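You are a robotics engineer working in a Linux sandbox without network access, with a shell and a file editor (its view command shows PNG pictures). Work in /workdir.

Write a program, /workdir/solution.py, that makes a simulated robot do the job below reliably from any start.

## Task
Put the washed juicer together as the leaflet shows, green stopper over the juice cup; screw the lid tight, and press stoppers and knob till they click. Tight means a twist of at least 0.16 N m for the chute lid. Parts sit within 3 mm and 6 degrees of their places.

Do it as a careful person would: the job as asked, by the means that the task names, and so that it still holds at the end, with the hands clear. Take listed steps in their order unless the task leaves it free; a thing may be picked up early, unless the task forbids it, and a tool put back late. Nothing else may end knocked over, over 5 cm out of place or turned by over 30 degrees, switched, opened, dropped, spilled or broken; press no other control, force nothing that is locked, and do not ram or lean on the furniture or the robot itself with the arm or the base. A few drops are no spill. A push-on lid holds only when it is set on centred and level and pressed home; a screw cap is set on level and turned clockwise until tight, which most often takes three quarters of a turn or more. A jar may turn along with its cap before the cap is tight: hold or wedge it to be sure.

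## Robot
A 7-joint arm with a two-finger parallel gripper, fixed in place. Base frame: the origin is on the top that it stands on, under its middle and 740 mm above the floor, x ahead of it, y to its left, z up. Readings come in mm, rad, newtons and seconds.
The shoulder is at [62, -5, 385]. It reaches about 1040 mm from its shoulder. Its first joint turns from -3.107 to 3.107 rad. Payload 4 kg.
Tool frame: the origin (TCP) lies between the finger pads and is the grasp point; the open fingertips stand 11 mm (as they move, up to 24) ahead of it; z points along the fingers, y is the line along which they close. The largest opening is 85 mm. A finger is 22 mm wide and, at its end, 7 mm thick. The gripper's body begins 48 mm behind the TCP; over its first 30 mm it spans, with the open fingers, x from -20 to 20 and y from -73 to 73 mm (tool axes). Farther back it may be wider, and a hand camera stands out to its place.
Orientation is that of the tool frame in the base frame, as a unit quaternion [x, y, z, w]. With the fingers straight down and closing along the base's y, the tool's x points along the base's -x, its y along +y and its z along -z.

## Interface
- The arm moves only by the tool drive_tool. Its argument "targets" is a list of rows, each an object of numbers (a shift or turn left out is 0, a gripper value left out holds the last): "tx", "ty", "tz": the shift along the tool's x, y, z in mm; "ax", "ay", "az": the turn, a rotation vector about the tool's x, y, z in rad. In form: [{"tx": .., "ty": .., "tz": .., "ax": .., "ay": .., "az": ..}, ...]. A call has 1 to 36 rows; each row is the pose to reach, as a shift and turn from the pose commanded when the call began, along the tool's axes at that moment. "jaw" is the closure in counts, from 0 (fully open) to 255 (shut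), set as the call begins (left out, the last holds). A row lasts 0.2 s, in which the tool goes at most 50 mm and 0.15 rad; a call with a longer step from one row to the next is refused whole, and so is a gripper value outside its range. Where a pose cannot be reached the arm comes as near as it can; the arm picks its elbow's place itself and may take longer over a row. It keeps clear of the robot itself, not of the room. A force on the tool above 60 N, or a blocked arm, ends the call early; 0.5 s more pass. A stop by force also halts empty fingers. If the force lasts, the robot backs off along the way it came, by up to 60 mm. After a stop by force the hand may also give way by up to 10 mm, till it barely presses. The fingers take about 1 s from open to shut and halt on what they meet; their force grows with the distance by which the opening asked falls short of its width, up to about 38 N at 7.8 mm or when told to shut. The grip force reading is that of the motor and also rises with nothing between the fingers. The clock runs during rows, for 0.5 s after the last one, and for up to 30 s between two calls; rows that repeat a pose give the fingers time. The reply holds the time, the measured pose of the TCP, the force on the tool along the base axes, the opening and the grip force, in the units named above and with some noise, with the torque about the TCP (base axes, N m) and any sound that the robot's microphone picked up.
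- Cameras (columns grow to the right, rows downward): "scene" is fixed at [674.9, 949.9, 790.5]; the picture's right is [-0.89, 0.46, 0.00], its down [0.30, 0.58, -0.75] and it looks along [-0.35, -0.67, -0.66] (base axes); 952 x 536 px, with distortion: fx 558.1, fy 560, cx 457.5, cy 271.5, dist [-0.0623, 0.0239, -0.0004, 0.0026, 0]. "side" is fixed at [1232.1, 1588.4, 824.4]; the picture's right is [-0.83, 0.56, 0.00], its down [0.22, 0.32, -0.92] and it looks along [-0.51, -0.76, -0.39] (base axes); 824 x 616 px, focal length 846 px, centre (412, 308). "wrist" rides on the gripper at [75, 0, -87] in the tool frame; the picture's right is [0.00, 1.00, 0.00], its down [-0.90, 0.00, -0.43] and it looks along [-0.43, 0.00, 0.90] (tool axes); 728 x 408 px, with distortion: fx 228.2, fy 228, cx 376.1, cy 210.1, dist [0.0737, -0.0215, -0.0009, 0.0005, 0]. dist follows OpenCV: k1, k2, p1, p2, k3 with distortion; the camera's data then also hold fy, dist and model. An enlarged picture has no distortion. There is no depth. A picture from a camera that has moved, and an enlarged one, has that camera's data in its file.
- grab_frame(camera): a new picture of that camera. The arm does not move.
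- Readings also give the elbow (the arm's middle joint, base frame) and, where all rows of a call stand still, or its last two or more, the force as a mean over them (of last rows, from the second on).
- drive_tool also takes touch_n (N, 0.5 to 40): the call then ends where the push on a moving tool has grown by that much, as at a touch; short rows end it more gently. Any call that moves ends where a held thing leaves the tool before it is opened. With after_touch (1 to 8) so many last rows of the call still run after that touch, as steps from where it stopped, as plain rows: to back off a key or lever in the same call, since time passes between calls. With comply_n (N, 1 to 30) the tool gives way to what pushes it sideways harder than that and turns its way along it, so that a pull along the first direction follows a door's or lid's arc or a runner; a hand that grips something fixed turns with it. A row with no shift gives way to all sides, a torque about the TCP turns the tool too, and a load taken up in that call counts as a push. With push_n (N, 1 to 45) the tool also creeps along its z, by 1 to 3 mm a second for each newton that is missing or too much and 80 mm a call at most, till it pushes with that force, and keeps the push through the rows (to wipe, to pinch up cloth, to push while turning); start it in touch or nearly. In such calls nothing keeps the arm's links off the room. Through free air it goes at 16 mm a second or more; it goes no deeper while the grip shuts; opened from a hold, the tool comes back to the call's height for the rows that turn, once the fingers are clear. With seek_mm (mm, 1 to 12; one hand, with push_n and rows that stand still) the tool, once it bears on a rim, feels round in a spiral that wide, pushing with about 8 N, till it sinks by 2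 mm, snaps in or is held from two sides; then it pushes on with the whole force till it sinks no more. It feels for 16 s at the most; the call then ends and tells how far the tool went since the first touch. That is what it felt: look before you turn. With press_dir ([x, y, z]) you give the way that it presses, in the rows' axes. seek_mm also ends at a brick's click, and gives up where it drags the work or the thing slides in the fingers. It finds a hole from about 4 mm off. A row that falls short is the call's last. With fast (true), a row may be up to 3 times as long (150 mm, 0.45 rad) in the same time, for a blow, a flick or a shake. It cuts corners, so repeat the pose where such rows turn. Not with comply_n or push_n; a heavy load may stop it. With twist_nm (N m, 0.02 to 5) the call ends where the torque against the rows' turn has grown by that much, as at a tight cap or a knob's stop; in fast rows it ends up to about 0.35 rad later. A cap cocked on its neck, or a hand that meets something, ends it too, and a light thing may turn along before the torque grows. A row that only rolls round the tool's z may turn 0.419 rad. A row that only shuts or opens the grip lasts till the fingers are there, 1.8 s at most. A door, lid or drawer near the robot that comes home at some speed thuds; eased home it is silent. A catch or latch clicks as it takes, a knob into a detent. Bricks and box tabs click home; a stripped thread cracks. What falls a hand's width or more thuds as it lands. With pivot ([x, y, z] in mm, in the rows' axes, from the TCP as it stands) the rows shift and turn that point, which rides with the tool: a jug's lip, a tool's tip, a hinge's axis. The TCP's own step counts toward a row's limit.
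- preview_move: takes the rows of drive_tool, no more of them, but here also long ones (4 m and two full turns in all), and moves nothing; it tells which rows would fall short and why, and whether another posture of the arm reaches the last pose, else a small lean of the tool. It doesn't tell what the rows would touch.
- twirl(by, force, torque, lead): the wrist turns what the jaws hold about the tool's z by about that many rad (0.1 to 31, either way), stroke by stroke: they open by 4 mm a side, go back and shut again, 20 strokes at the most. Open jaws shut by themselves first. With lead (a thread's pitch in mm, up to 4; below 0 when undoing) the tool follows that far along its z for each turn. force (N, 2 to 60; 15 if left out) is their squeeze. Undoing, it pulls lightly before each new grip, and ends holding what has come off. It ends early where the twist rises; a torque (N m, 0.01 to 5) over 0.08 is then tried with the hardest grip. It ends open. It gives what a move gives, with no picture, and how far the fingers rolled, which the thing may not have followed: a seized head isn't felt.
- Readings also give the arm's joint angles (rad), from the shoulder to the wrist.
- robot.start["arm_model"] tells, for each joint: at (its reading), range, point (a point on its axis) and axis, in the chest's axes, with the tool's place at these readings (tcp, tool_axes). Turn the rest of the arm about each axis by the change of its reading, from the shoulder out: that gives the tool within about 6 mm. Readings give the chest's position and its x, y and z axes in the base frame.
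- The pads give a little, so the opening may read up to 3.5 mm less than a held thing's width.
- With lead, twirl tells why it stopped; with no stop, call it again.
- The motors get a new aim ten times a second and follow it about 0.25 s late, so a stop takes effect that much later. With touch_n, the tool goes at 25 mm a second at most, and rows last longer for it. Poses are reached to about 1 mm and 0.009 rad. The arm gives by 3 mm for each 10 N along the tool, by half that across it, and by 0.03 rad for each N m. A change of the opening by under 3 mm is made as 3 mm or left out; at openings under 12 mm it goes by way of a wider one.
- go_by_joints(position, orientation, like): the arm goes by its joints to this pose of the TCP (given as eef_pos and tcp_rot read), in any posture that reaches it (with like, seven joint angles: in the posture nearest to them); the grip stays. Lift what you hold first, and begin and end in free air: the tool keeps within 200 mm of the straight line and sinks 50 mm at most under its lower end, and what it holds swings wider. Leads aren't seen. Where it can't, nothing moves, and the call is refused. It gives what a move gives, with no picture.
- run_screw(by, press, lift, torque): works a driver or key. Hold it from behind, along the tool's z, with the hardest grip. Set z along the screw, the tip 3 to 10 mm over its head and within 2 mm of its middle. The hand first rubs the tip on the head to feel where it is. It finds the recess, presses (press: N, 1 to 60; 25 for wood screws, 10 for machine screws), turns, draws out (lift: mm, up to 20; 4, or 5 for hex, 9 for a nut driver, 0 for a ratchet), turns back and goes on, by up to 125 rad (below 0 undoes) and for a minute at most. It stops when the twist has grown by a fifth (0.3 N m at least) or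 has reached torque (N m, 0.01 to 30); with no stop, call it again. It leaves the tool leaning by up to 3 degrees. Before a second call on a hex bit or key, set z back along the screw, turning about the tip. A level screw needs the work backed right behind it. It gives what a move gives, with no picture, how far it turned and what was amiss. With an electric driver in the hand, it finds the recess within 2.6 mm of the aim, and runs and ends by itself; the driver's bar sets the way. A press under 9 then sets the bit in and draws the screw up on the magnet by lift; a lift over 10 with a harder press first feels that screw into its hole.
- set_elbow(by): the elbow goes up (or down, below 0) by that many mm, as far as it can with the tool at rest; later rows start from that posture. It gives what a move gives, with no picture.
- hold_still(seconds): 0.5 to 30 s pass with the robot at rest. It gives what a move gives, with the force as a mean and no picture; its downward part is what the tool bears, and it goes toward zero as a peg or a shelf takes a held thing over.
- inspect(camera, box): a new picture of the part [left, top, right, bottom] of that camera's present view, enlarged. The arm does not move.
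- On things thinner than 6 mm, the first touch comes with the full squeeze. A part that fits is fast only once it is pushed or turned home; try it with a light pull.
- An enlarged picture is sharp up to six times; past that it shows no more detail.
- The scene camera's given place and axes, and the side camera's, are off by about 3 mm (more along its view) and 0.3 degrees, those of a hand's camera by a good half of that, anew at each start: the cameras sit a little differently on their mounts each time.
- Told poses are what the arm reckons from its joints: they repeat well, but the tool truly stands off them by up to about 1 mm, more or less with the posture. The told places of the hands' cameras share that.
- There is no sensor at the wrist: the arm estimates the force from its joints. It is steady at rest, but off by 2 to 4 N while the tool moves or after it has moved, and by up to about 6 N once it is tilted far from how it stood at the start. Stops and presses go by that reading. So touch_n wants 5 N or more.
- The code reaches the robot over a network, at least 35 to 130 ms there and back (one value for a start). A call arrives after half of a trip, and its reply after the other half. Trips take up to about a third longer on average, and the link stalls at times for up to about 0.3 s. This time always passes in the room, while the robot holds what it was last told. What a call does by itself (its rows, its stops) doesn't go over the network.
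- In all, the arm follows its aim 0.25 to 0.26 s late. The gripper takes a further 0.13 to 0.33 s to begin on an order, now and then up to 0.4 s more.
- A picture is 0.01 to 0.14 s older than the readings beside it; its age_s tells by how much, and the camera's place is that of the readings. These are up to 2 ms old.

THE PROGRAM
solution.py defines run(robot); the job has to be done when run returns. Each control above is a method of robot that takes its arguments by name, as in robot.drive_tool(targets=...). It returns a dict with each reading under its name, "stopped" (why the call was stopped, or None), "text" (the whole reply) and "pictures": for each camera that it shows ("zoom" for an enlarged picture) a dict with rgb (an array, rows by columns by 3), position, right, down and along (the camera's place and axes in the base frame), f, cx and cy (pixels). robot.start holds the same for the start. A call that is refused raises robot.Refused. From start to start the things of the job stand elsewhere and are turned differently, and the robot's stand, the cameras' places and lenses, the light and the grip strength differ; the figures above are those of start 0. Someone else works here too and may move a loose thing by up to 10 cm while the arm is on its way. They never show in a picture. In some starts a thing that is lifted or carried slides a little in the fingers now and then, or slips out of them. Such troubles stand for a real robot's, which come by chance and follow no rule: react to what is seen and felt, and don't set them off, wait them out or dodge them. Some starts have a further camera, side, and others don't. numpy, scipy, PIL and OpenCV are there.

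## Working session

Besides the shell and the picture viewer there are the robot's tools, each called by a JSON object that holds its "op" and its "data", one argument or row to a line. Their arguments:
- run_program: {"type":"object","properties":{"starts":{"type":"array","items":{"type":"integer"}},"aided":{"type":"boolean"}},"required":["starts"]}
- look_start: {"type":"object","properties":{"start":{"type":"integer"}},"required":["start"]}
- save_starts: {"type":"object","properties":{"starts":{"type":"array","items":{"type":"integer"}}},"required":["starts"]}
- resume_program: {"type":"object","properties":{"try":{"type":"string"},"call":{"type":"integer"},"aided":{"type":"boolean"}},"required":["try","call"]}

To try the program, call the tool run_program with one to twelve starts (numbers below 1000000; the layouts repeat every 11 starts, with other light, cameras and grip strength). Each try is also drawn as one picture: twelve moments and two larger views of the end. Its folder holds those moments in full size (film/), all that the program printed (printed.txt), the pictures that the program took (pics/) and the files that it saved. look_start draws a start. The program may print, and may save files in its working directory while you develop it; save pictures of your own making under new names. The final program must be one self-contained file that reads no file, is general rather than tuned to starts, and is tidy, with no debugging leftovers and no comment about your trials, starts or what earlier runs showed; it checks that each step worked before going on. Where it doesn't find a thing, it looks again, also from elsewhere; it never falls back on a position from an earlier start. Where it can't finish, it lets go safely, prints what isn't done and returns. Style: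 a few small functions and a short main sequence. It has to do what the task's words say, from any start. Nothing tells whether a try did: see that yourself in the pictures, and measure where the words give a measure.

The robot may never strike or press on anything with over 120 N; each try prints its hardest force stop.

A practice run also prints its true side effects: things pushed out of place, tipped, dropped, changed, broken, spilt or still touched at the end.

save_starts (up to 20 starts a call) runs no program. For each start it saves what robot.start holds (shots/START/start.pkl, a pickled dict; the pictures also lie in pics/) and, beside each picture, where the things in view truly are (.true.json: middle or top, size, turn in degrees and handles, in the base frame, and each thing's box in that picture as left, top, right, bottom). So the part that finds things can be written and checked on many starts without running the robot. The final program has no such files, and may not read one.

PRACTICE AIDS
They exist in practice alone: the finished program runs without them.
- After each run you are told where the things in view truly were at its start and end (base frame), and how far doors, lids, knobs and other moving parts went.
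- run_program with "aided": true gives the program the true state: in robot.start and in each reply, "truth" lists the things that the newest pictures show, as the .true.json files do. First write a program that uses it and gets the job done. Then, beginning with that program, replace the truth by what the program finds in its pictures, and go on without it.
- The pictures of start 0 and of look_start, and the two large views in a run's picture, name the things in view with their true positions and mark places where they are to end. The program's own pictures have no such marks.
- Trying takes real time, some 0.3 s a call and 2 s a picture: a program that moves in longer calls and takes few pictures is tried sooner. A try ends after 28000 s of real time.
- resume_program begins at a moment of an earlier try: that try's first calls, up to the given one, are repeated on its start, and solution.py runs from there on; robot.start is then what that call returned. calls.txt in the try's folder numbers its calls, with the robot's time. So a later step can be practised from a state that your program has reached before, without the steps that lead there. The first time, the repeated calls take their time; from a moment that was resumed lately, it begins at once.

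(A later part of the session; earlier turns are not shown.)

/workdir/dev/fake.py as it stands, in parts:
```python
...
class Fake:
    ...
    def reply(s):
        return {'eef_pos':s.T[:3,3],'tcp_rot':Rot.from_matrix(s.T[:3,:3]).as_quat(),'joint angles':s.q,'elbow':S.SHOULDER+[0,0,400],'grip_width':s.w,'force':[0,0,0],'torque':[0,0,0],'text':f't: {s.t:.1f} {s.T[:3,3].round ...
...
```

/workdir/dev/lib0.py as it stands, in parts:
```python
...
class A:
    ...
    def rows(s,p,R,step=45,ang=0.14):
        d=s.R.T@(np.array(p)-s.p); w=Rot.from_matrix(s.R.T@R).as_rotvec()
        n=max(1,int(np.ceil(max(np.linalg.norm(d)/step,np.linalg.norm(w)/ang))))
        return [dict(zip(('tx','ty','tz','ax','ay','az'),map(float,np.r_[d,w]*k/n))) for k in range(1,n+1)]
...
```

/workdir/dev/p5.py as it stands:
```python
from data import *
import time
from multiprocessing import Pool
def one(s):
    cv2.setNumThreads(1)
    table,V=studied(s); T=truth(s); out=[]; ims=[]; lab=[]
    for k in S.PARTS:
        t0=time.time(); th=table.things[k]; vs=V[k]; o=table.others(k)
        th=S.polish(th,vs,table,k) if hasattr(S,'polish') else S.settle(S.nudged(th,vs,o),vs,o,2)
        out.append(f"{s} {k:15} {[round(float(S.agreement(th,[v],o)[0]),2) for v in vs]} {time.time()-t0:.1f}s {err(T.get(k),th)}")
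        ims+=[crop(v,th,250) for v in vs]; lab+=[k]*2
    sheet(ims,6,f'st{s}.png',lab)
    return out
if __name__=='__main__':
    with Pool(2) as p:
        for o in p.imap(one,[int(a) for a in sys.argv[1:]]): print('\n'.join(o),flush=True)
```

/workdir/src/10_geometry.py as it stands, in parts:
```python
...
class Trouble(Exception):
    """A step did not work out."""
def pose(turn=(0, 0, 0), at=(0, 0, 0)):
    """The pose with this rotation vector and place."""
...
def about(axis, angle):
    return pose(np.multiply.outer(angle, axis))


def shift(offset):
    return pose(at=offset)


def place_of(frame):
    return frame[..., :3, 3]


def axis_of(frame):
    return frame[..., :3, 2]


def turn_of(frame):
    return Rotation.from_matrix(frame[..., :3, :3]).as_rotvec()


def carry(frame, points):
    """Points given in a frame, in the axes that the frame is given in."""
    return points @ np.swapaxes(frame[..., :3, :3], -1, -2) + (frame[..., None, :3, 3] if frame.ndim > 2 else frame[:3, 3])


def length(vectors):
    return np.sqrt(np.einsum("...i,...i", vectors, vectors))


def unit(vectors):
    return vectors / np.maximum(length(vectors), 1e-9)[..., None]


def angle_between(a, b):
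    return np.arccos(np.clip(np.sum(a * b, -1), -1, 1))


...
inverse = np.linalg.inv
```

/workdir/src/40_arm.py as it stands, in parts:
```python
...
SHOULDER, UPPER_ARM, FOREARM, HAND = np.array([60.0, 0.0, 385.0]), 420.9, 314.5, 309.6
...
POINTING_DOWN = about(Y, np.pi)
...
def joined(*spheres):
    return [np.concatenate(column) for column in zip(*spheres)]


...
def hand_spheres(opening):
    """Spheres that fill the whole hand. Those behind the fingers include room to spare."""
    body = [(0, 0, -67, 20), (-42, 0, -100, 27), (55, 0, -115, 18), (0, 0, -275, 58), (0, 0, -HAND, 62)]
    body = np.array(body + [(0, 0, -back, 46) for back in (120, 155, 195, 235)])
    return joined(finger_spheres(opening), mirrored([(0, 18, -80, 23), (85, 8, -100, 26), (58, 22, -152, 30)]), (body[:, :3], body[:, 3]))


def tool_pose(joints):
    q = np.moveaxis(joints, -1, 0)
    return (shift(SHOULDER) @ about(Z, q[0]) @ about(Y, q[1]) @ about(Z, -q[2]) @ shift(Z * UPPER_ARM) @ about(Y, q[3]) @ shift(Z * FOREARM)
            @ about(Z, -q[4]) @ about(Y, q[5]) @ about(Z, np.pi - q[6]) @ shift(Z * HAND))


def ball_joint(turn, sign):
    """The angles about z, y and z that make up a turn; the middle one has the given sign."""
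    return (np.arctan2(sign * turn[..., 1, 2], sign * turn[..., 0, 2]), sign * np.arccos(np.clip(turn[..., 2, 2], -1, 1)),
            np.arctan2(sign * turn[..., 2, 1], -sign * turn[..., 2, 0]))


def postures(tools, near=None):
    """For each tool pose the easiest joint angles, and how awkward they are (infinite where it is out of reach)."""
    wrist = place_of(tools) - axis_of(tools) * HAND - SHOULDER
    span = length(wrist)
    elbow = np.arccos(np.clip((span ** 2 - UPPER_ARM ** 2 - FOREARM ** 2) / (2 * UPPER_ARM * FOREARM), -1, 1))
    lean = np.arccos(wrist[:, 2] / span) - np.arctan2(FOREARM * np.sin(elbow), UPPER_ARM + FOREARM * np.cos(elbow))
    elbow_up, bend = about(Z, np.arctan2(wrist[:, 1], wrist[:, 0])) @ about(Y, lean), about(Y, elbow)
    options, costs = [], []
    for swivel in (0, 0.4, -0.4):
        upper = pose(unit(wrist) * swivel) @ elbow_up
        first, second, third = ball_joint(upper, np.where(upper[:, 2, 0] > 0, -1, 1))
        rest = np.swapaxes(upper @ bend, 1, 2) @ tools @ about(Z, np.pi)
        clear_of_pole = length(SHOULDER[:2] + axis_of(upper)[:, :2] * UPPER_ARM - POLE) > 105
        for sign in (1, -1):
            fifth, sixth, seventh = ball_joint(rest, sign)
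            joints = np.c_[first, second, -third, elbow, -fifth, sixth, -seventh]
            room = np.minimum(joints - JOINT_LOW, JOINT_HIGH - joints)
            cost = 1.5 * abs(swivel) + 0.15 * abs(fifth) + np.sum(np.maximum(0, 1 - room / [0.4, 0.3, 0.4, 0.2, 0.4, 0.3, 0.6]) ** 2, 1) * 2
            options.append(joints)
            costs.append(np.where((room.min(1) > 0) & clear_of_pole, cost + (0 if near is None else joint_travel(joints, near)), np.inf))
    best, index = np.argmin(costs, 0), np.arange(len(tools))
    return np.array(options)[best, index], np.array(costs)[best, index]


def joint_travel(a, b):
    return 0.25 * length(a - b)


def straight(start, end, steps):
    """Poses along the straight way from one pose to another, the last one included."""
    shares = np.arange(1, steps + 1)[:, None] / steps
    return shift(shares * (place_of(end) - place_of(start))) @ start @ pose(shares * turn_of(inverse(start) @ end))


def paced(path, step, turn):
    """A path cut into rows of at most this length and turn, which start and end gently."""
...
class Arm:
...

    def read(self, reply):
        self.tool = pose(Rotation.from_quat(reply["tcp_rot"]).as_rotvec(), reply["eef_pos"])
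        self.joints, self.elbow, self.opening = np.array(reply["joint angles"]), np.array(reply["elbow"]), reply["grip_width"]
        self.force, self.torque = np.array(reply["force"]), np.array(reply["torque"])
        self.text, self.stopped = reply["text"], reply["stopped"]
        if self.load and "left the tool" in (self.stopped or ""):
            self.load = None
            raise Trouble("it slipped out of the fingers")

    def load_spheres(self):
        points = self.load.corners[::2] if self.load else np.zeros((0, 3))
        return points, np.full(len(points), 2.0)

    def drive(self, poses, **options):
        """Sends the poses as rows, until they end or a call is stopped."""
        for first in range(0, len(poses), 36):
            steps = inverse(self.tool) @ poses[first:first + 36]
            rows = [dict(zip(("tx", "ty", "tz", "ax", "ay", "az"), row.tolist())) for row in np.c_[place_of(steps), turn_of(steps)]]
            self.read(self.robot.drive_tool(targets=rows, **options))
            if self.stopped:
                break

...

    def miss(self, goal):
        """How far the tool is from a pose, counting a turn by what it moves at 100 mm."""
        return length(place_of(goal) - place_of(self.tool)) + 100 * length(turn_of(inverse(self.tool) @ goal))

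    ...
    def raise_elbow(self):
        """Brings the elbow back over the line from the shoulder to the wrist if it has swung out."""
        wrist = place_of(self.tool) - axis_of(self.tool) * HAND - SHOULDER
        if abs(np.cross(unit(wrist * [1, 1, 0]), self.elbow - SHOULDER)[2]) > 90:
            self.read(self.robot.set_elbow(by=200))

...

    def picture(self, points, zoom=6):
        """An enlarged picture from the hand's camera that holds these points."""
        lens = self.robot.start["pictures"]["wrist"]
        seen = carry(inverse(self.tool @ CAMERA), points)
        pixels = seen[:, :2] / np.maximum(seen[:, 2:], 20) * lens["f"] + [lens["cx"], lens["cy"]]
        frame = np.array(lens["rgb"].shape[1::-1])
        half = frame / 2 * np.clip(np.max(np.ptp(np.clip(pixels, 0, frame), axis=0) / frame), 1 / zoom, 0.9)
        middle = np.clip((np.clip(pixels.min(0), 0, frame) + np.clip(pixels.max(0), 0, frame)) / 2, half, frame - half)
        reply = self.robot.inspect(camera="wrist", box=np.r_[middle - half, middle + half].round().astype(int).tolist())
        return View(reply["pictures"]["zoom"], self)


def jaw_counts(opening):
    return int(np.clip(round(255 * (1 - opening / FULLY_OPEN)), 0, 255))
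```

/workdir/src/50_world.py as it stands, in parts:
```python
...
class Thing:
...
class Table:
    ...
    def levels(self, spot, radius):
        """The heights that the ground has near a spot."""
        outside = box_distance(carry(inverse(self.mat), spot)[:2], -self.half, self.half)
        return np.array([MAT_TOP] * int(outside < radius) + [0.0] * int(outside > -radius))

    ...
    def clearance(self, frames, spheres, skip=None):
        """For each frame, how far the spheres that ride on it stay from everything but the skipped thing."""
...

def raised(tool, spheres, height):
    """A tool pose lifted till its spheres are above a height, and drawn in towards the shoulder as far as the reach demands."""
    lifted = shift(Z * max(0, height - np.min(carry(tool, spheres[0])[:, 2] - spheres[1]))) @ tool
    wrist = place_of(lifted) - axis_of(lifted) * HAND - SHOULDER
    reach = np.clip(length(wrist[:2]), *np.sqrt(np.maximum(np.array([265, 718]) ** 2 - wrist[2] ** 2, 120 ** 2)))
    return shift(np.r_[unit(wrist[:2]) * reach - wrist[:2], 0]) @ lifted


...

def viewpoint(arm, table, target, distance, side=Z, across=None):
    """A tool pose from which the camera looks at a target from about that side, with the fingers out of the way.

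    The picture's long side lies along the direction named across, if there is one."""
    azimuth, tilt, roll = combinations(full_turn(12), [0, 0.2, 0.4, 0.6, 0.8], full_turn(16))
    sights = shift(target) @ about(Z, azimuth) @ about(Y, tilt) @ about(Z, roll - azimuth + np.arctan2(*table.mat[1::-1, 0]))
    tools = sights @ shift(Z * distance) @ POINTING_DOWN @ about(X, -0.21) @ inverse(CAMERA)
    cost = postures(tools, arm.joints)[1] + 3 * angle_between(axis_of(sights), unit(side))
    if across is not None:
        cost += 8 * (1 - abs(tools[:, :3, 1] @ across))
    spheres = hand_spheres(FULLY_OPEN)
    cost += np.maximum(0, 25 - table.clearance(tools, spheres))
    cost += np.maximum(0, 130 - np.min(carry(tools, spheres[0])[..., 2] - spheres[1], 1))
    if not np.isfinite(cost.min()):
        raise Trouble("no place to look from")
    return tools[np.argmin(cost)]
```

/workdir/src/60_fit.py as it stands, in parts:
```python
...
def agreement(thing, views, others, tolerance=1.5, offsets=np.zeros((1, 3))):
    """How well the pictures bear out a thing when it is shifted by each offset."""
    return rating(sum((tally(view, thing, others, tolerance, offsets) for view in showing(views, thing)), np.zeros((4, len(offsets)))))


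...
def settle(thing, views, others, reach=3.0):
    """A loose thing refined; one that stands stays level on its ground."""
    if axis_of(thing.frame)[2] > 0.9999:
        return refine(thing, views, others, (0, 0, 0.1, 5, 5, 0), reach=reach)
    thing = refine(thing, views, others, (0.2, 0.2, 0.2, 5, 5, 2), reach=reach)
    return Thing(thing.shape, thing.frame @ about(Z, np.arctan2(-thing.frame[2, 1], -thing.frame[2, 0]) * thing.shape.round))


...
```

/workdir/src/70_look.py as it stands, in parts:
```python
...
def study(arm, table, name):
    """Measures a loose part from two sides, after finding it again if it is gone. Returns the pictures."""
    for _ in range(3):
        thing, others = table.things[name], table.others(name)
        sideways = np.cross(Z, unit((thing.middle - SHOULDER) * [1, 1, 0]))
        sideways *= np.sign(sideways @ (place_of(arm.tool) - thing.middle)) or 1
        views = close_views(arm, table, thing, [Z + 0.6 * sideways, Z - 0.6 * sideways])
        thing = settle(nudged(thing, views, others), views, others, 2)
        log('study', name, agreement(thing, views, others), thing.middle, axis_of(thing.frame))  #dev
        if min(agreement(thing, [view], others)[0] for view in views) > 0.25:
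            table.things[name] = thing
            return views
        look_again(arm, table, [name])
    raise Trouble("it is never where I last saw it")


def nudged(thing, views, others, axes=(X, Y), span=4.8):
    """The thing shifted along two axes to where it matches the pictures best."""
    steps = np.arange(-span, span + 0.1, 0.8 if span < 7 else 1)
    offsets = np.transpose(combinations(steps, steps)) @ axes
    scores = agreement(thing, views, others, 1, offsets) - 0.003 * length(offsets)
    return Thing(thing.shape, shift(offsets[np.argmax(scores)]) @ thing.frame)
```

View /workdir/pics/a.png

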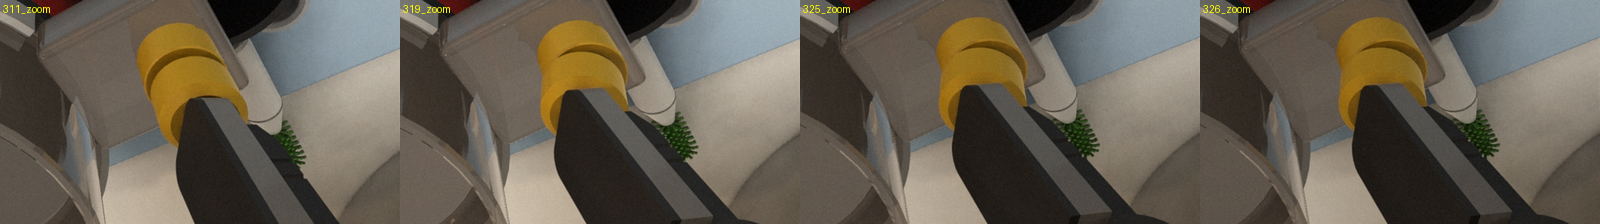

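```bash
cd /workdir
python3 - <<'EOF'
def sub(p,a,b):
    s=open(p).read(); assert a in s,(p,a); open(p,'w').write(s.replace(a,b))
def cut(p,a,z,b):
    s=open(p).read(); i=s.index(a); j=s.index(z,i) if z else len(s); open(p,'w').write(s[:i]+b+s[j:])
p='src/40_arm.py'
sub(p,'cost = 1.5 * abs(swivel) + 0.15 * abs(fifth) + np.sum(np.maximum(0, 1 - room / [0.4, 0.3, 0.4, 0.2, 0.4, 0.3, 0.6]) ** 2, 1) * 2',
 '''cramped = np.sum(np.maximum(0, 1 - room / [0.4, 0.3, 0.4, 0.2, 0.4, 0.3, 0.6]) ** 2, 1)
            cost = 1.5 * abs(swivel) + 0.2 * abs(fifth) + 0.8 * (sign < 0) + 2 * cramped''')
sub(p,'''            cramped =''','''            cramped =''')
sub(p,'''    wrist = place_of(tools) - axis_of(tools) * HAND - SHOULDER
    span = length(wrist)''','''    wrist = wrist_of(tools)
    span = length(wrist)''')
sub(p,'''def ball_joint(''','''def wrist_of(tools):
    """Where the wrist is, seen from the shoulder."""
    return place_of(tools) - axis_of(tools) * HAND - SHOULDER


def ball_joint(''')
sub(p,'''(0 if near is None else joint_travel(joints, near))''','''(0 if near is None else 0.25 * length(joints - near))''')
cut(p,'def joint_travel','def straight','')
cut(p,'    def read(self, reply):','    def load_spheres','''    def read(self, reply):
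        self.tool = pose(Rotation.from_quat(reply["tcp_rot"]).as_rotvec(), reply["eef_pos"])
        self.joints, self.elbow, self.opening = np.array(reply["joint angles"]), np.array(reply["elbow"]), reply["grip_width"]
        self.force, self.torque = np.array(reply["force"]), np.array(reply["torque"])
        self.text, self.stopped = reply["text"], reply["stopped"]

    def call(self, control, **arguments):
        try:
            self.read(getattr(self.robot, control)(**arguments))
        except self.robot.Refused as refusal:
            raise Trouble(f"{control} was refused: {refusal}") from None
        if self.load and "left the tool" in (self.stopped or ""):
            self.load = None
            raise Trouble("it slipped out of the fingers")

''')
cut(p,'    def drive(self','    def miss(','''    def rows(self, poses):
        steps = inverse(self.tool) @ poses
        return [dict(zip(("tx", "ty", "tz", "ax", "ay", "az"), row.tolist())) for row in np.c_[place_of(steps), turn_of(steps)]]

    def reaches(self, path):
        try:
            return "fall short" not in self.robot.preview_move(targets=self.rows(path))["text"]
        except self.robot.Refused:
            return False

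    def drive(self, poses, **options):
        """Sends the poses as rows, until they end or a call is stopped."""
        for first in range(0, len(poses), 36):
            self.call("drive_tool", targets=self.rows(poses[first:first + 36]), **options)
            if self.stopped:
                break

    def follow(self, path, **options):
        """Goes along a path through free air, briskly if the hand is empty, and comes to rest."""
        poses = paced(path, *((38, 0.12) if self.load else (70, 0.24)))
        self.drive(np.concatenate([poses, poses[-1:]]), fast=not self.load, **options)
        if self.stopped:
            raise Trouble(self.stopped)

    def glide(self, goal, step=25, **options):
        self.drive(paced(np.array([self.tool, goal]), step, 0.1), **options)

    def home_in(self, goal):
        """Goes to a pose nearby as exactly as the arm can."""
        for allowed in (0.5, 0.8, 1.1):
            if self.miss(goal) > allowed:
                self.drive(np.concatenate([paced(np.array([self.tool, goal]), 25, 0.1), goal[None]]))

''')
sub(p,'counting a turn by what it moves at 100 mm','counting a turn by what it moves at 60 mm')
sub(p,'+ 100 * length(turn_of(inverse(self.tool) @ goal))','+ 60 * length(turn_of(inverse(self.tool) @ goal))')
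cut(p,'        wrist = place_of(self.tool) - axis_of','    def picture','''        if abs(np.cross(unit(wrist_of(self.tool) * [1, 1, 0]), self.elbow - SHOULDER)[2]) > 90:
            self.call("set_elbow", by=200)

    def unwind(self):
        """Straightens the wrist high above the table and turns its joints back to the middle of their range."""
        azimuth = np.arctan2(*wrist_of(self.tool)[1::-1])
        for wrist in (self.joints[4:] * [0.9, 0.1, 0.9], (0, 0.6, 0)):
            joints = np.r_[azimuth, 0.1, 0, 1.8, wrist]
            tool = tool_pose(joints)
            self.call("go_by_joints", position=place_of(tool).tolist(), orientation=Rotation.from_matrix(tool[:3, :3]).as_quat().tolist(),
                      like=joints.tolist())

''')
p='src/50_world.py'
cut(p,'def raised(','def viewpoint(','''def within_reach(tools):
    """Tool poses drawn in towards the shoulder, or pushed out from it, as far as the arm's reach demands."""
    wrist = wrist_of(tools)
    level = wrist * [1, 1, 0]
    reach = np.clip(length(level), *(np.sqrt(np.maximum(span ** 2 - wrist[..., 2] ** 2, 120 ** 2)) for span in (265, 718)))
    return shift(unit(level) * reach[..., None] - level) @ tools


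def raised(tool, spheres, height):
    """A tool pose lifted till its spheres are above a height."""
    return within_reach(shift(Z * max(0, height - np.min(carry(tool, spheres[0])[:, 2] - spheres[1]))) @ tool)


def polar(tool):
    """A tool pose as the wrist's azimuth and distance from the shoulder, the TCP's height, the hand's lean (two angles) and its roll."""
    wrist = wrist_of(tool)
    azimuth = np.arctan2(wrist[1], wrist[0])
    own = about(Z, -azimuth) @ tool
    lean = unit(np.cross(-Z, axis_of(own))) * angle_between(-Z, axis_of(own))
    return np.r_[azimuth, length(wrist[:2]), tool[2, 3], lean[:2], turn_of(inverse(pose(lean) @ POINTING_DOWN) @ own)[2]]


def swing(start, end, roll):
    """The way round the shoulder from one tool pose to another, on which the hand rolls by the amount nearest to the given one."""
    first, last = polar(start), polar(end)
    last[5] += 2 * np.pi * round((first[5] + roll - last[5]) / (2 * np.pi))
    azimuth, reach, height, lean_x, lean_y, rolls = np.linspace(first, last, 17).T
    path = shift(SHOULDER) @ about(Z, azimuth) @ pose(np.c_[lean_x, lean_y, 0 * reach], np.outer(reach, X)) @ POINTING_DOWN @ about(Z, rolls)
    path = path @ shift(Z * HAND)
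    path[:, 2, 3] = height
    return within_reach(path)


def route(start, goal, roll, table, spheres):
    """The lowest way to a pose that keeps well clear of everything: up and across, and then down."""
    best = -np.inf, None, None
    for height in range(140, 420, 40):
        up, over = raised(start, spheres, height), raised(goal, spheres, height)
        across, down = np.concatenate([start[None], straight(start, up, 6), swing(up, over, roll)[1:]]), straight(over, goal, 6)
        path = np.concatenate([across, down])
        gaps = table.clearance(path, spheres)
        wanted = [min(gaps[end], 20) - 2 + 0.03 * length(place_of(path) - place_of(path[end])) ** 1.3 for end in (0, -1)]
        spare = np.min(gaps - np.minimum(np.min(wanted, 0), 20) * np.r_[np.full(7, 0.3), np.ones(16), np.full(6, 0.3)])
        best = (spare, across, down) if spare > best[0] + 1 else best
        if spare >= 0:
            break
    return best[1:]


def open_route(arm, table, goal, spheres, onward):
    """A way to a pose, and on from there, that the arm's joints allow; or None."""
    roll = np.sum(arm.joints[[4, 6]] - postures(goal[None], arm.joints)[0][0, [4, 6]])
    for roll in (roll, roll - np.copysign(2 * np.pi, roll)):
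        across, down = route(arm.tool, goal, roll, table, spheres)
        if arm.reaches(np.concatenate([across[1:], down, np.reshape(onward, (-1, 4, 4))])):
            return across
    return None


def travel(arm, table, goal, opening=None, onward=()):
    """Takes the hand, with what it holds, to a pose over the things in its way. From there it can go on to the onward poses."""
    spheres = joined(hand_spheres(max(arm.opening, opening or 0)), arm.load_spheres())
    across = open_route(arm, table, goal, spheres, onward)
    if across is None:
        arm.follow(np.array([arm.tool, raised(arm.tool, spheres, 150), raised(arm.tool, spheres, 330)]))
        arm.unwind()
        across = open_route(arm, table, goal, spheres, onward)
    if across is None:
        raise Trouble("the arm has no way there")
    arm.follow(across, **({} if opening is None else {"jaw": jaw_counts(opening)}))
    arm.raise_elbow()
    if arm.miss(goal) > 5:
        arm.follow(np.array([arm.tool, goal]))
    if arm.miss(goal) > 8:
        raise Trouble("the arm does not get there")


''')
p='src/70_look.py'
sub(p,'''        thing = settle(nudged(thing, views, others), views, others, 2)
''','''        thing = polish(thing, views, table, name)
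''')
sub(p,'''def nudged(''','''def rivals(thing, table):
    """The thing and the poses that it is easily mistaken for, each with a weight for how likely it is."""
    shape, middle, axis = thing.shape, thing.middle, axis_of(thing.frame)
    hinge = unit(np.cross(Z, axis + 1e-6 * X))
    swung = lambda angle: shift(middle) @ about(hinge, angle) @ shift(-middle) @ thing.frame
    frames = [thing.frame, swung(np.pi), *(swung(angle) for angle in ((0.02,) if axis[2] > 0.9999 else (-0.25, 0.25)))]
    frames += [shift((*middle[:2], level)) for level in table.levels(middle, 10) if shape.round and 0.8 < abs(axis[2]) < 0.9999]
    return [(1.1 if frame[2, 2] > 0.9999 else 0.9 if frame[2, 2] < -0.9 else 1.0, Thing(shape, frame)) for frame in frames]


def polish(thing, views, table, name):
    """The pose at or near a thing's own that matches close pictures best."""
    others = table.others(name)
    fits = [(weight, settle(nudged(rival, views, others), views, others, 2)) for weight, rival in rivals(thing, table)]
    return max(fits, key=lambda fit: fit[0] * agreement(fit[1], views, others)[0])[1]


def nudged(''')
EOF
export OMP_NUM_THREADS=1 OPENBLAS_NUM_THREADS=1; cd dev; timeout 570 python3 p5.py 22 29 25 26| grep -v 'tilt 0/0'
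```

```text
22 knob            [0.61, 0.54] 1.4s e [-4.1 -1.5 -0.2] tilt 90/90 low -0.1 BAD
22 yellow stopper  [0.59, 0.52] 1.2s e [ 1.5 -1.1  0.4] tilt 91/90 low 12.3 BAD
22 green stopper   [0.64, 0.57] 1.2s e [ 1.4 -1.   0.3] tilt 90/90 low 12.2
22 pusher          [0.63, 0.64] 1.3s e [ 2.1 -0.8  0.5] tilt 86/86 low 0.3 BAD
29 knob            [0.5, 0.56] 1.2s e [-0.3 -0.   0.1] tilt 35/35 low 0.5
29 yellow stopper  [0.58, 0.56] 1.4s e [-0.6  0.4  1.2] tilt 91/90 low 13.0
29 green stopper   [0.62, 0.63] 1.2s e [0.6 0.9 0.5] tilt 91/90 low 12.3
29 seal            [0.44, 0.42] 1.2s e [0.  0.3 0.9] tilt 92/90 low -0.1
25 sieve           [0.74, 0.7] 1.5s e [-0.6  0.6 -0.5] tilt 21/21 low -1.1
25 yellow stopper  [0.6, 0.54] 1.3s e [-0.3 -0.6 -0.3] tilt 90/90 low 11.7
25 green stopper   [0.63, 0.62] 1.1s e [-0.8  0.2 -0.1] tilt 118/118 low -0.5
26 sieve           [0.73, 0.72] 1.2s e [ 0.2  0.6 -0.1] tilt 67/66 low -0.5
26 yellow stopper  [0.58, 0.57] 1.3s e [0.3 0.7 0.3] tilt 91/90 low 12.1
26 green stopper   [0.63, 0.66] 1.0s e [ 0.   0.5 -0. ] tilt 91/90 low 11.8
26 seal            [0.49, 0.49] 1.1s e [0.3 0.6 0.4] tilt 90/90 low -0.4
```

```bash
cd /workdir; ls; ls src dev runs; wc -l src/*.py
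```

```text
dev
pics
runs
shots
solution.py
src
start0
tmp
dev:
build.sh
cal0.npy
data.py
fake.py
lib0.py
meas.py
mont.py
p1.py
p2.py
p3.py
p4.py
p5.py
p6.py
p7.py
p8.py
pick.py
prof.py
prof1.py
prof2.py
t_all.py
t_cached.py
t_prev.py
t_study.py
t_survey.py
t_x.py
tail_log.py

runs:
002_start0
003_start0
004_start0
005_start0
006_start0
007_start11
007_start12
007_start13
007_start14
007_start15
007_start16
007_start17
007_start18
007_start19
007_start20
007_start21
008_start22
008_start24
008_start25
008_start26
008_start29
008_start30
009_start11
009_start13
009_start15
010_start0
011_start15
012_start15
013_start15
014_start13

src:
10_geometry.py
20_shapes.py
30_vision.py
40_arm.py
50_world.py
60_fit.py
70_look.py
75_grasp.py
80_handle.py
   81 src/10_geometry.py
  189 src/20_shapes.py
  140 src/30_vision.py
  201 src/40_arm.py
  166 src/50_world.py
  159 src/60_fit.py
  146 src/70_look.py
  135 src/75_grasp.py
  146 src/80_handle.py
 1363 total
```

```bash
cd /workdir; cat src/10_geometry.py src/20_shapes.py
```

```text
"""Puts the slow juicer together in the order of its leaflet. Lengths are in mm, angles in rad."""
import re
from dataclasses import dataclass, field
from functools import cache, cached_property, reduce

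import cv2
import numpy as np
from scipy import ndimage
from scipy.optimize import least_squares
from scipy.spatial.transform import Rotation

# ---------------------------------------------------------------- poses (4 x 4 matrices, single or stacked)

X, Y, Z = np.eye(3)


class Trouble(Exception):
    """A step did not work out."""


def pose(turn=(0, 0, 0), at=(0, 0, 0)):
    """The pose with this rotation vector and place."""
    turn, at = np.broadcast_arrays(np.asarray(turn, float), np.asarray(at, float))
    result = np.zeros(turn.shape[:-1] + (4, 4))
    result[..., :3, :3] = Rotation.from_rotvec(turn.reshape(-1, 3).copy()).as_matrix().reshape(turn.shape + (3,))
    result[..., :3, 3], result[..., 3, 3] = at, 1
    return result


def about(axis, angle):
    return pose(np.multiply.outer(angle, axis))


def shift(offset):
    return pose(at=offset)


def place_of(frame):
    return frame[..., :3, 3]


def axis_of(frame):
    return frame[..., :3, 2]


def turn_of(frame):
    return Rotation.from_matrix(frame[..., :3, :3]).as_rotvec()


def carry(frame, points):
    """Points given in a frame, in the axes that the frame is given in."""
    return points @ np.swapaxes(frame[..., :3, :3], -1, -2) + (frame[..., None, :3, 3] if frame.ndim > 2 else frame[:3, 3])


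def length(vectors):
    return np.sqrt(np.einsum("...i,...i", vectors, vectors))


def unit(vectors):
    return vectors / np.maximum(length(vectors), 1e-9)[..., None]


def angle_between(a, b):
    return np.arccos(np.clip(np.sum(a * b, -1), -1, 1))


def combinations(*values):
    return [grid.ravel() for grid in np.meshgrid(*values, indexing="ij")]


def full_turn(count):
    return np.arange(count) * 2 * np.pi / count


def box_distance(points, low, high):
    outside = np.maximum(np.subtract(low, points), np.subtract(points, high))
    return length(np.maximum(outside, 0)) + np.minimum(reduce(np.maximum, np.moveaxis(outside, -1, 0)), 0)


inverse = np.linalg.inv


# ---------------------------------------------------------------- shapes

class Lathe:
    """A solid of revolution. Its outline runs out along the bottom and up the outside, as (radius, height) corners.

    A word among the corners names the colour of the faces from there on."""

    def __init__(self, *outline, at=(0, 0)):
        corners, self.colours, colour = [], [], None
        for entry in outline:
            if isinstance(entry, str):
                colour = entry
            else:
                self.colours += [colour] if corners else []
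                corners.append(entry)
        self.colours.append(colour)
        self.start = np.array(corners, float)
        self.step = np.roll(self.start, -1, 0) - self.start
        self.normal = unit(self.step[:, ::-1] * [1, -1])
        self.at = np.array([*at, 0.0])
        self.radius, self.top = self.start.max(0)
        self.corners = self.points(np.repeat(self.start, 24, 0), np.tile(full_turn(24), len(self.start)))

    @cached_property
    def depth_map(self):
        """Signed distance to the surface over radius and height, in half millimetres, with 80 mm around it."""
        filled = np.zeros((int(2 * self.top) + 321, int(2 * self.radius) + 161), np.uint8)
        cv2.fillPoly(filled, [np.round((self.start + [0, 80]) * 2).astype(np.int32)], 1)
        return (ndimage.distance_transform_edt(1 - filled) - ndimage.distance_transform_edt(filled)) / 2

    def distance(self, points):
        x, y, z = np.moveaxis(points - self.at, -1, 0)
        rows, columns = self.depth_map.shape
        return self.depth_map[np.clip(2 * z + 160.5, 0, rows - 1).astype(int), np.minimum(2 * np.hypot(x, y) + 0.5, columns - 1).astype(int)]

    def points(self, outline, angles):
        """The points at these places of the outline and these angles round the axis."""
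        return np.c_[outline[:, 0] * np.cos(angles), outline[:, 0] * np.sin(angles), outline[:, 1]] + self.at

    def hides(self, points, eye):
        """Which points the solid hides from an eye."""
        origin, ray = points - self.at, unit(eye - points)
        rise = np.where(abs(self.step[:, 1]) < 0.01, 0.01, self.step[:, 1])
        slope = self.step[:, 0] / rise
        reach, growth = self.start[:, 0] + slope * (origin[:, 2:] - self.start[:, 1]), slope * ray[:, 2:]
        a = np.sum(ray[:, :2] ** 2, 1)[:, None] - growth ** 2 + 1e-12
        b = np.sum(ray[:, :2] * origin[:, :2], 1)[:, None] - reach * growth
        square = b ** 2 - a * (np.sum(origin[:, :2] ** 2, 1)[:, None] - reach ** 2)
        root = np.sqrt(np.maximum(square, 0))
        runs = np.stack([root - b, -root - b]) / a
        share = (origin[:, 2:] + runs * ray[:, 2:] - self.start[:, 1]) / rise
        return np.any((square > 0) & (runs > 0.5) & (share >= 0) & (share <= 1), (0, 2))

    def rims(self, eye, spacing):
        """Points, tangents and weights along the circles at the corners. Mere creases count less than outlines."""
        counts = np.where(self.start[:, 0] > 0, np.ceil(2 * np.pi * self.start[:, 0] / spacing), 0).astype(int)
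        corner = np.repeat(np.arange(len(counts)), counts)
        angles = np.concatenate([full_turn(count) for count in counts if count])
        points = self.points(self.start[corner], angles)
        faces_eye = [np.sum((self.points(self.normal[face], angles) - self.at) * (eye - points), 1) > 0 for face in (corner - 1, corner)]
        painted = np.array(self.colours) != np.roll(self.colours, 1)
        bend = 1 - np.sum(self.normal * np.roll(self.normal, 1, 0), 1)
        weights = np.where((faces_eye[0] != faces_eye[1]) | painted[corner], 1.0, 0.4 * np.minimum(bend[corner], 1))
        front = faces_eye[0] | faces_eye[1]
        return points[front], np.c_[-np.sin(angles), np.cos(angles), 0 * angles][front], weights[front]

    def limbs(self, eye, spacing):
        """Points, tangents and weights along the lines where the outer faces turn away from an eye."""
        x, y, z = eye - self.at
        cosine = (self.start[:, 0] + self.step[:, 0] / np.maximum(self.step[:, 1], 1e-6) * (z - self.start[:, 1])) / (np.hypot(x, y) + 1e-6)
        counts = np.where((self.step[:, 1] > 2) & (abs(cosine) < 1), np.ceil(length(self.step) / spacing), 0).astype(int)
        face = np.tile(np.repeat(np.arange(len(counts)), counts), 2)
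        shares = np.tile(np.concatenate([(np.arange(count) + 0.5) / max(count, 1) for count in counts]), 2)
        angles = np.arctan2(y, x) + np.arccos(cosine[face]) * np.repeat([1, -1], counts.sum())
        points = self.points(self.start[face] + shares[:, None] * self.step[face] + 0.03 * self.normal[face], angles)
        return points, unit(self.points(self.step[face], angles) - self.at), np.ones(len(face))

    def skin(self, spacing):
        """Points spread evenly over the surface, their normals and their colours."""
        areas = 2 * np.pi * (self.start[:, 0] + self.step[:, 0] / 2) * length(self.step)
        edges = np.r_[0, np.cumsum(areas)]
        marks = np.arange(spacing ** 2 / 2, edges[-1], spacing ** 2)
        face = np.searchsorted(edges, marks) - 1
        angles = np.arange(len(face)) * np.pi * (3 - np.sqrt(5))
        outline = self.start[face] + ((marks - edges[face]) / areas[face])[:, None] * self.step[face]
        return self.points(outline + 0.03 * self.normal[face], angles), self.points(self.normal[face], angles) - self.at, np.array(self.colours)[face]


class Box:
    def __init__(self, low, high):
        self.low, self.high, self.corners = low, high, np.transpose(combinations(*zip(low, high)))

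    def distance(self, points):
        return box_distance(points, self.low, self.high)


class Shape:
    """Lathes that stand side by side on one frame; bulk holds further solids that only count as obstacles."""

    def __init__(self, *lathes, bulk=()):
        self.lathes, self.solids = lathes, (*lathes, *bulk)
        self.round = not any(lathe.at.any() for lathe in lathes[1:])
        self.radius, self.height = lathes[0].radius, max(lathe.top for lathe in lathes)
        self.corners = np.vstack([solid.corners for solid in self.solids])
        self.middle = lathes[0].at + Z * self.height / 2
        self.size = length(self.corners - self.middle).max()

    @cached_property
    def colour(self):
        """The most vivid of its colours."""
        return max(self.lathes[0].colours, key=lambda colour: np.hypot(*COLOURS[colour][0][:2]))

    @cached_property
    def core(self):
        """The part of the shape that is the same all round."""
        return self if self.round else Shape(self.lathes[0])

    def distance(self, points):
        return np.min([solid.distance(points) for solid in self.solids], 0)

    def hides(self, points, eye):
        return np.any([lathe.hides(points, eye) for lathe in self.lathes], 0)

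    def edges(self, eye):
        """The points, tangents and weights of the edges that an eye sees, all in the shape's own frame."""
        pieces = [kind(eye, np.sqrt(self.size) * 0.6) for lathe in self.lathes for kind in (lathe.rims, lathe.limbs)]
        points, tangents, weights = (np.concatenate(column) for column in zip(*pieces))
        seen = ~self.hides(points, eye)
        return points[seen], tangents[seen], weights[seen]

    @cached_property
    def skin(self):
        return [np.concatenate(column) for column in zip(*(lathe.skin(np.sqrt(self.radius * self.height) / 4) for lathe in self.lathes))]

    def patches(self, eye):
        """The points of the surface that an eye sees well, and their colours."""
        points, normals, colours = self.skin
        facing = np.sum(normals * unit(eye - points), 1) > 0.3
        points, colours = points[facing], colours[facing]
        seen = ~self.hides(points, eye)
        return points[seen], colours[seen]


def cup_shape(colour):
    return Shape(Lathe(colour, (0, 0), (27, 0), (28, 1), (29.7, 85), (27.7, 85), (26, 3), (0, 3)))


def stopper_shape(colour):
    return Shape(Lathe(colour, (0, 0), (3.5, 0), (5, 1.5), (5, 12.5), (7, 12.5), (9, 14.5), (9, 25), (7, 27), (0, 27)))


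def socket(colour, x):
    return Lathe(colour, (5.1, 22), (9.5, 22), (9.5, 34), (6.8, 34), (5.1, 32.5), at=(x, 0))


def cup_ring(x):
    return Lathe("grey", (28.8, 8), (32.4, 8), (32.4, 12.2), (30.2, 12.2), (28.8, 10.2), at=(x, 0))


BASE = Shape(Lathe("red", (0, 8), (61, 8), (57.3, 110), "black", (57.1, 115.7), "grey", (57.1, 126.5), (54.7, 126.5), (52.7, 123.5),
                   (52.7, 115.7), "black", (5, 115.7), "metal", (5, 146), (2.8, 152), (0, 152)),
             cup_ring(100), cup_ring(-100),
             Lathe("grey", (10.6, 8), (14, 8), (14, 35.7), (12, 35.7), (10.6, 33.8), at=(-122, 55)),
             Lathe("metal", (0, 8), (4.3, 8), (4.3, 21), (2.9, 23.8), (0, 23.8), at=(122, 55)),
             bulk=[Box((-145, -75, 0), (145, 75, 8))])
STAND = Shape(Lathe("white", (5.5, 0), (10, 0), (10, 10), (7, 10), (5.5, 8.5)))
KNOB = Shape(Lathe("metal", (0, 15), (4.3, 15), (4.3, 1.5), (5.8, 0), (11.9, 0), (12.8, 1), (12.8, 14), (12.3, 14.8), (11.4, 18.3), (9, 19.1), (0, 19.1)))
BRUSH = Shape(Lathe("white", (0, 0), (8.5, 0), (10, 1.5), (10, 50), (5, 68), "green", (8, 68), (8, 96), (0, 96)))
SIEVE = Shape(Lathe("metal", (0, 0), (21, 0), (21, 2.5), (25.7, 20), "green", (29.8, 20), (29.8, 30), (23.8, 30), (22.9, 29), (22.9, 20),
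                    "metal", (18.5, 2), (0, 2)))
DRUM = Shape(Lathe("smoke", (12.2, 0), (51.8, 0), (51.8, 55), (48.9, 55), (48.9, 3), (12.2, 3)), socket("green", 81), socket("yellow", -81),
             bulk=[Box((50, -18, 2), (94, 18, 22)), Box((-94, -18, 2), (-50, 18, 22))])
SEAL = Shape(Lathe("orange", (7.3, 0), (10.2, 0), (11.7, 1.5), (11.7, 18.5), (10.2, 20), (7.3, 20), (5.7, 18.4), (5.7, 1.6)))
WIPER = Shape(Lathe("grey", (39.8, 53), (46.4, 53), (46.4, 64.8), (45.1, 66), (41.5, 66), (39.8, 64.3)),
              Lathe("grey", (39.5, 0), (47.5, 0), (47.5, 7.8), (46.2, 9), (41.4, 9), (39.5, 7.2)),
              bulk=[Lathe((40, 9), (47.5, 9), (47.5, 52), (40, 52))])
STRAINER = Shape(Lathe("black", (12.7, 0), (37.5, 0), (37.5, 3), "metal", (38, 4), (38, 70), "black", (38.7, 70), (38.7, 79), (36.3, 79),
                       (34.6, 77), (35.8, 3), (12.7, 3)))
AUGER = Shape(Lathe("brown", (0, 20), (7, 20), (7, 0), (29, 0), (32.7, 4), (28, 21), (9.5, 52), (8.9, 53), (8.9, 70.3), (7, 72), (0, 72)))
LID = Shape(Lathe("black", (52.3, 0), (55.5, 0), (55.5, 13), "smoke", (54.3, 13), (54.3, 45), (22.3, 45), (22.3, 85), (20, 85), (20, 112),
                  (17, 112), (17, 42), (52.3, 42)))
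HOPPER = Shape(Lathe("red", (20.6, 0), (23.5, 0), (23.5, 17), (47.8, 40), (43.3, 40), (20.6, 18.3)))
PUSHER = Shape(Lathe("black", (0, 0), (13.8, 0), (16, 2.2), (16, 56), (20, 56), (20, 91.5), (17.5, 94), (0, 94)))

SHAPES = {  # large and plain ones first: what has been found can no longer be mistaken for something else
    "base": BASE, "hopper": HOPPER, "lid": LID, "drum": DRUM, "strainer": STRAINER, "pulp cup": cup_shape("black"), "pusher": PUSHER,
    "auger": AUGER, "wiper": WIPER, "sieve": SIEVE, "brush": BRUSH, "seal": SEAL, "green stopper": stopper_shape("green"),
    "yellow stopper": stopper_shape("yellow"), "juice cup": cup_shape("clear"), "stand": STAND, "other stand": STAND, "knob": KNOB}
```

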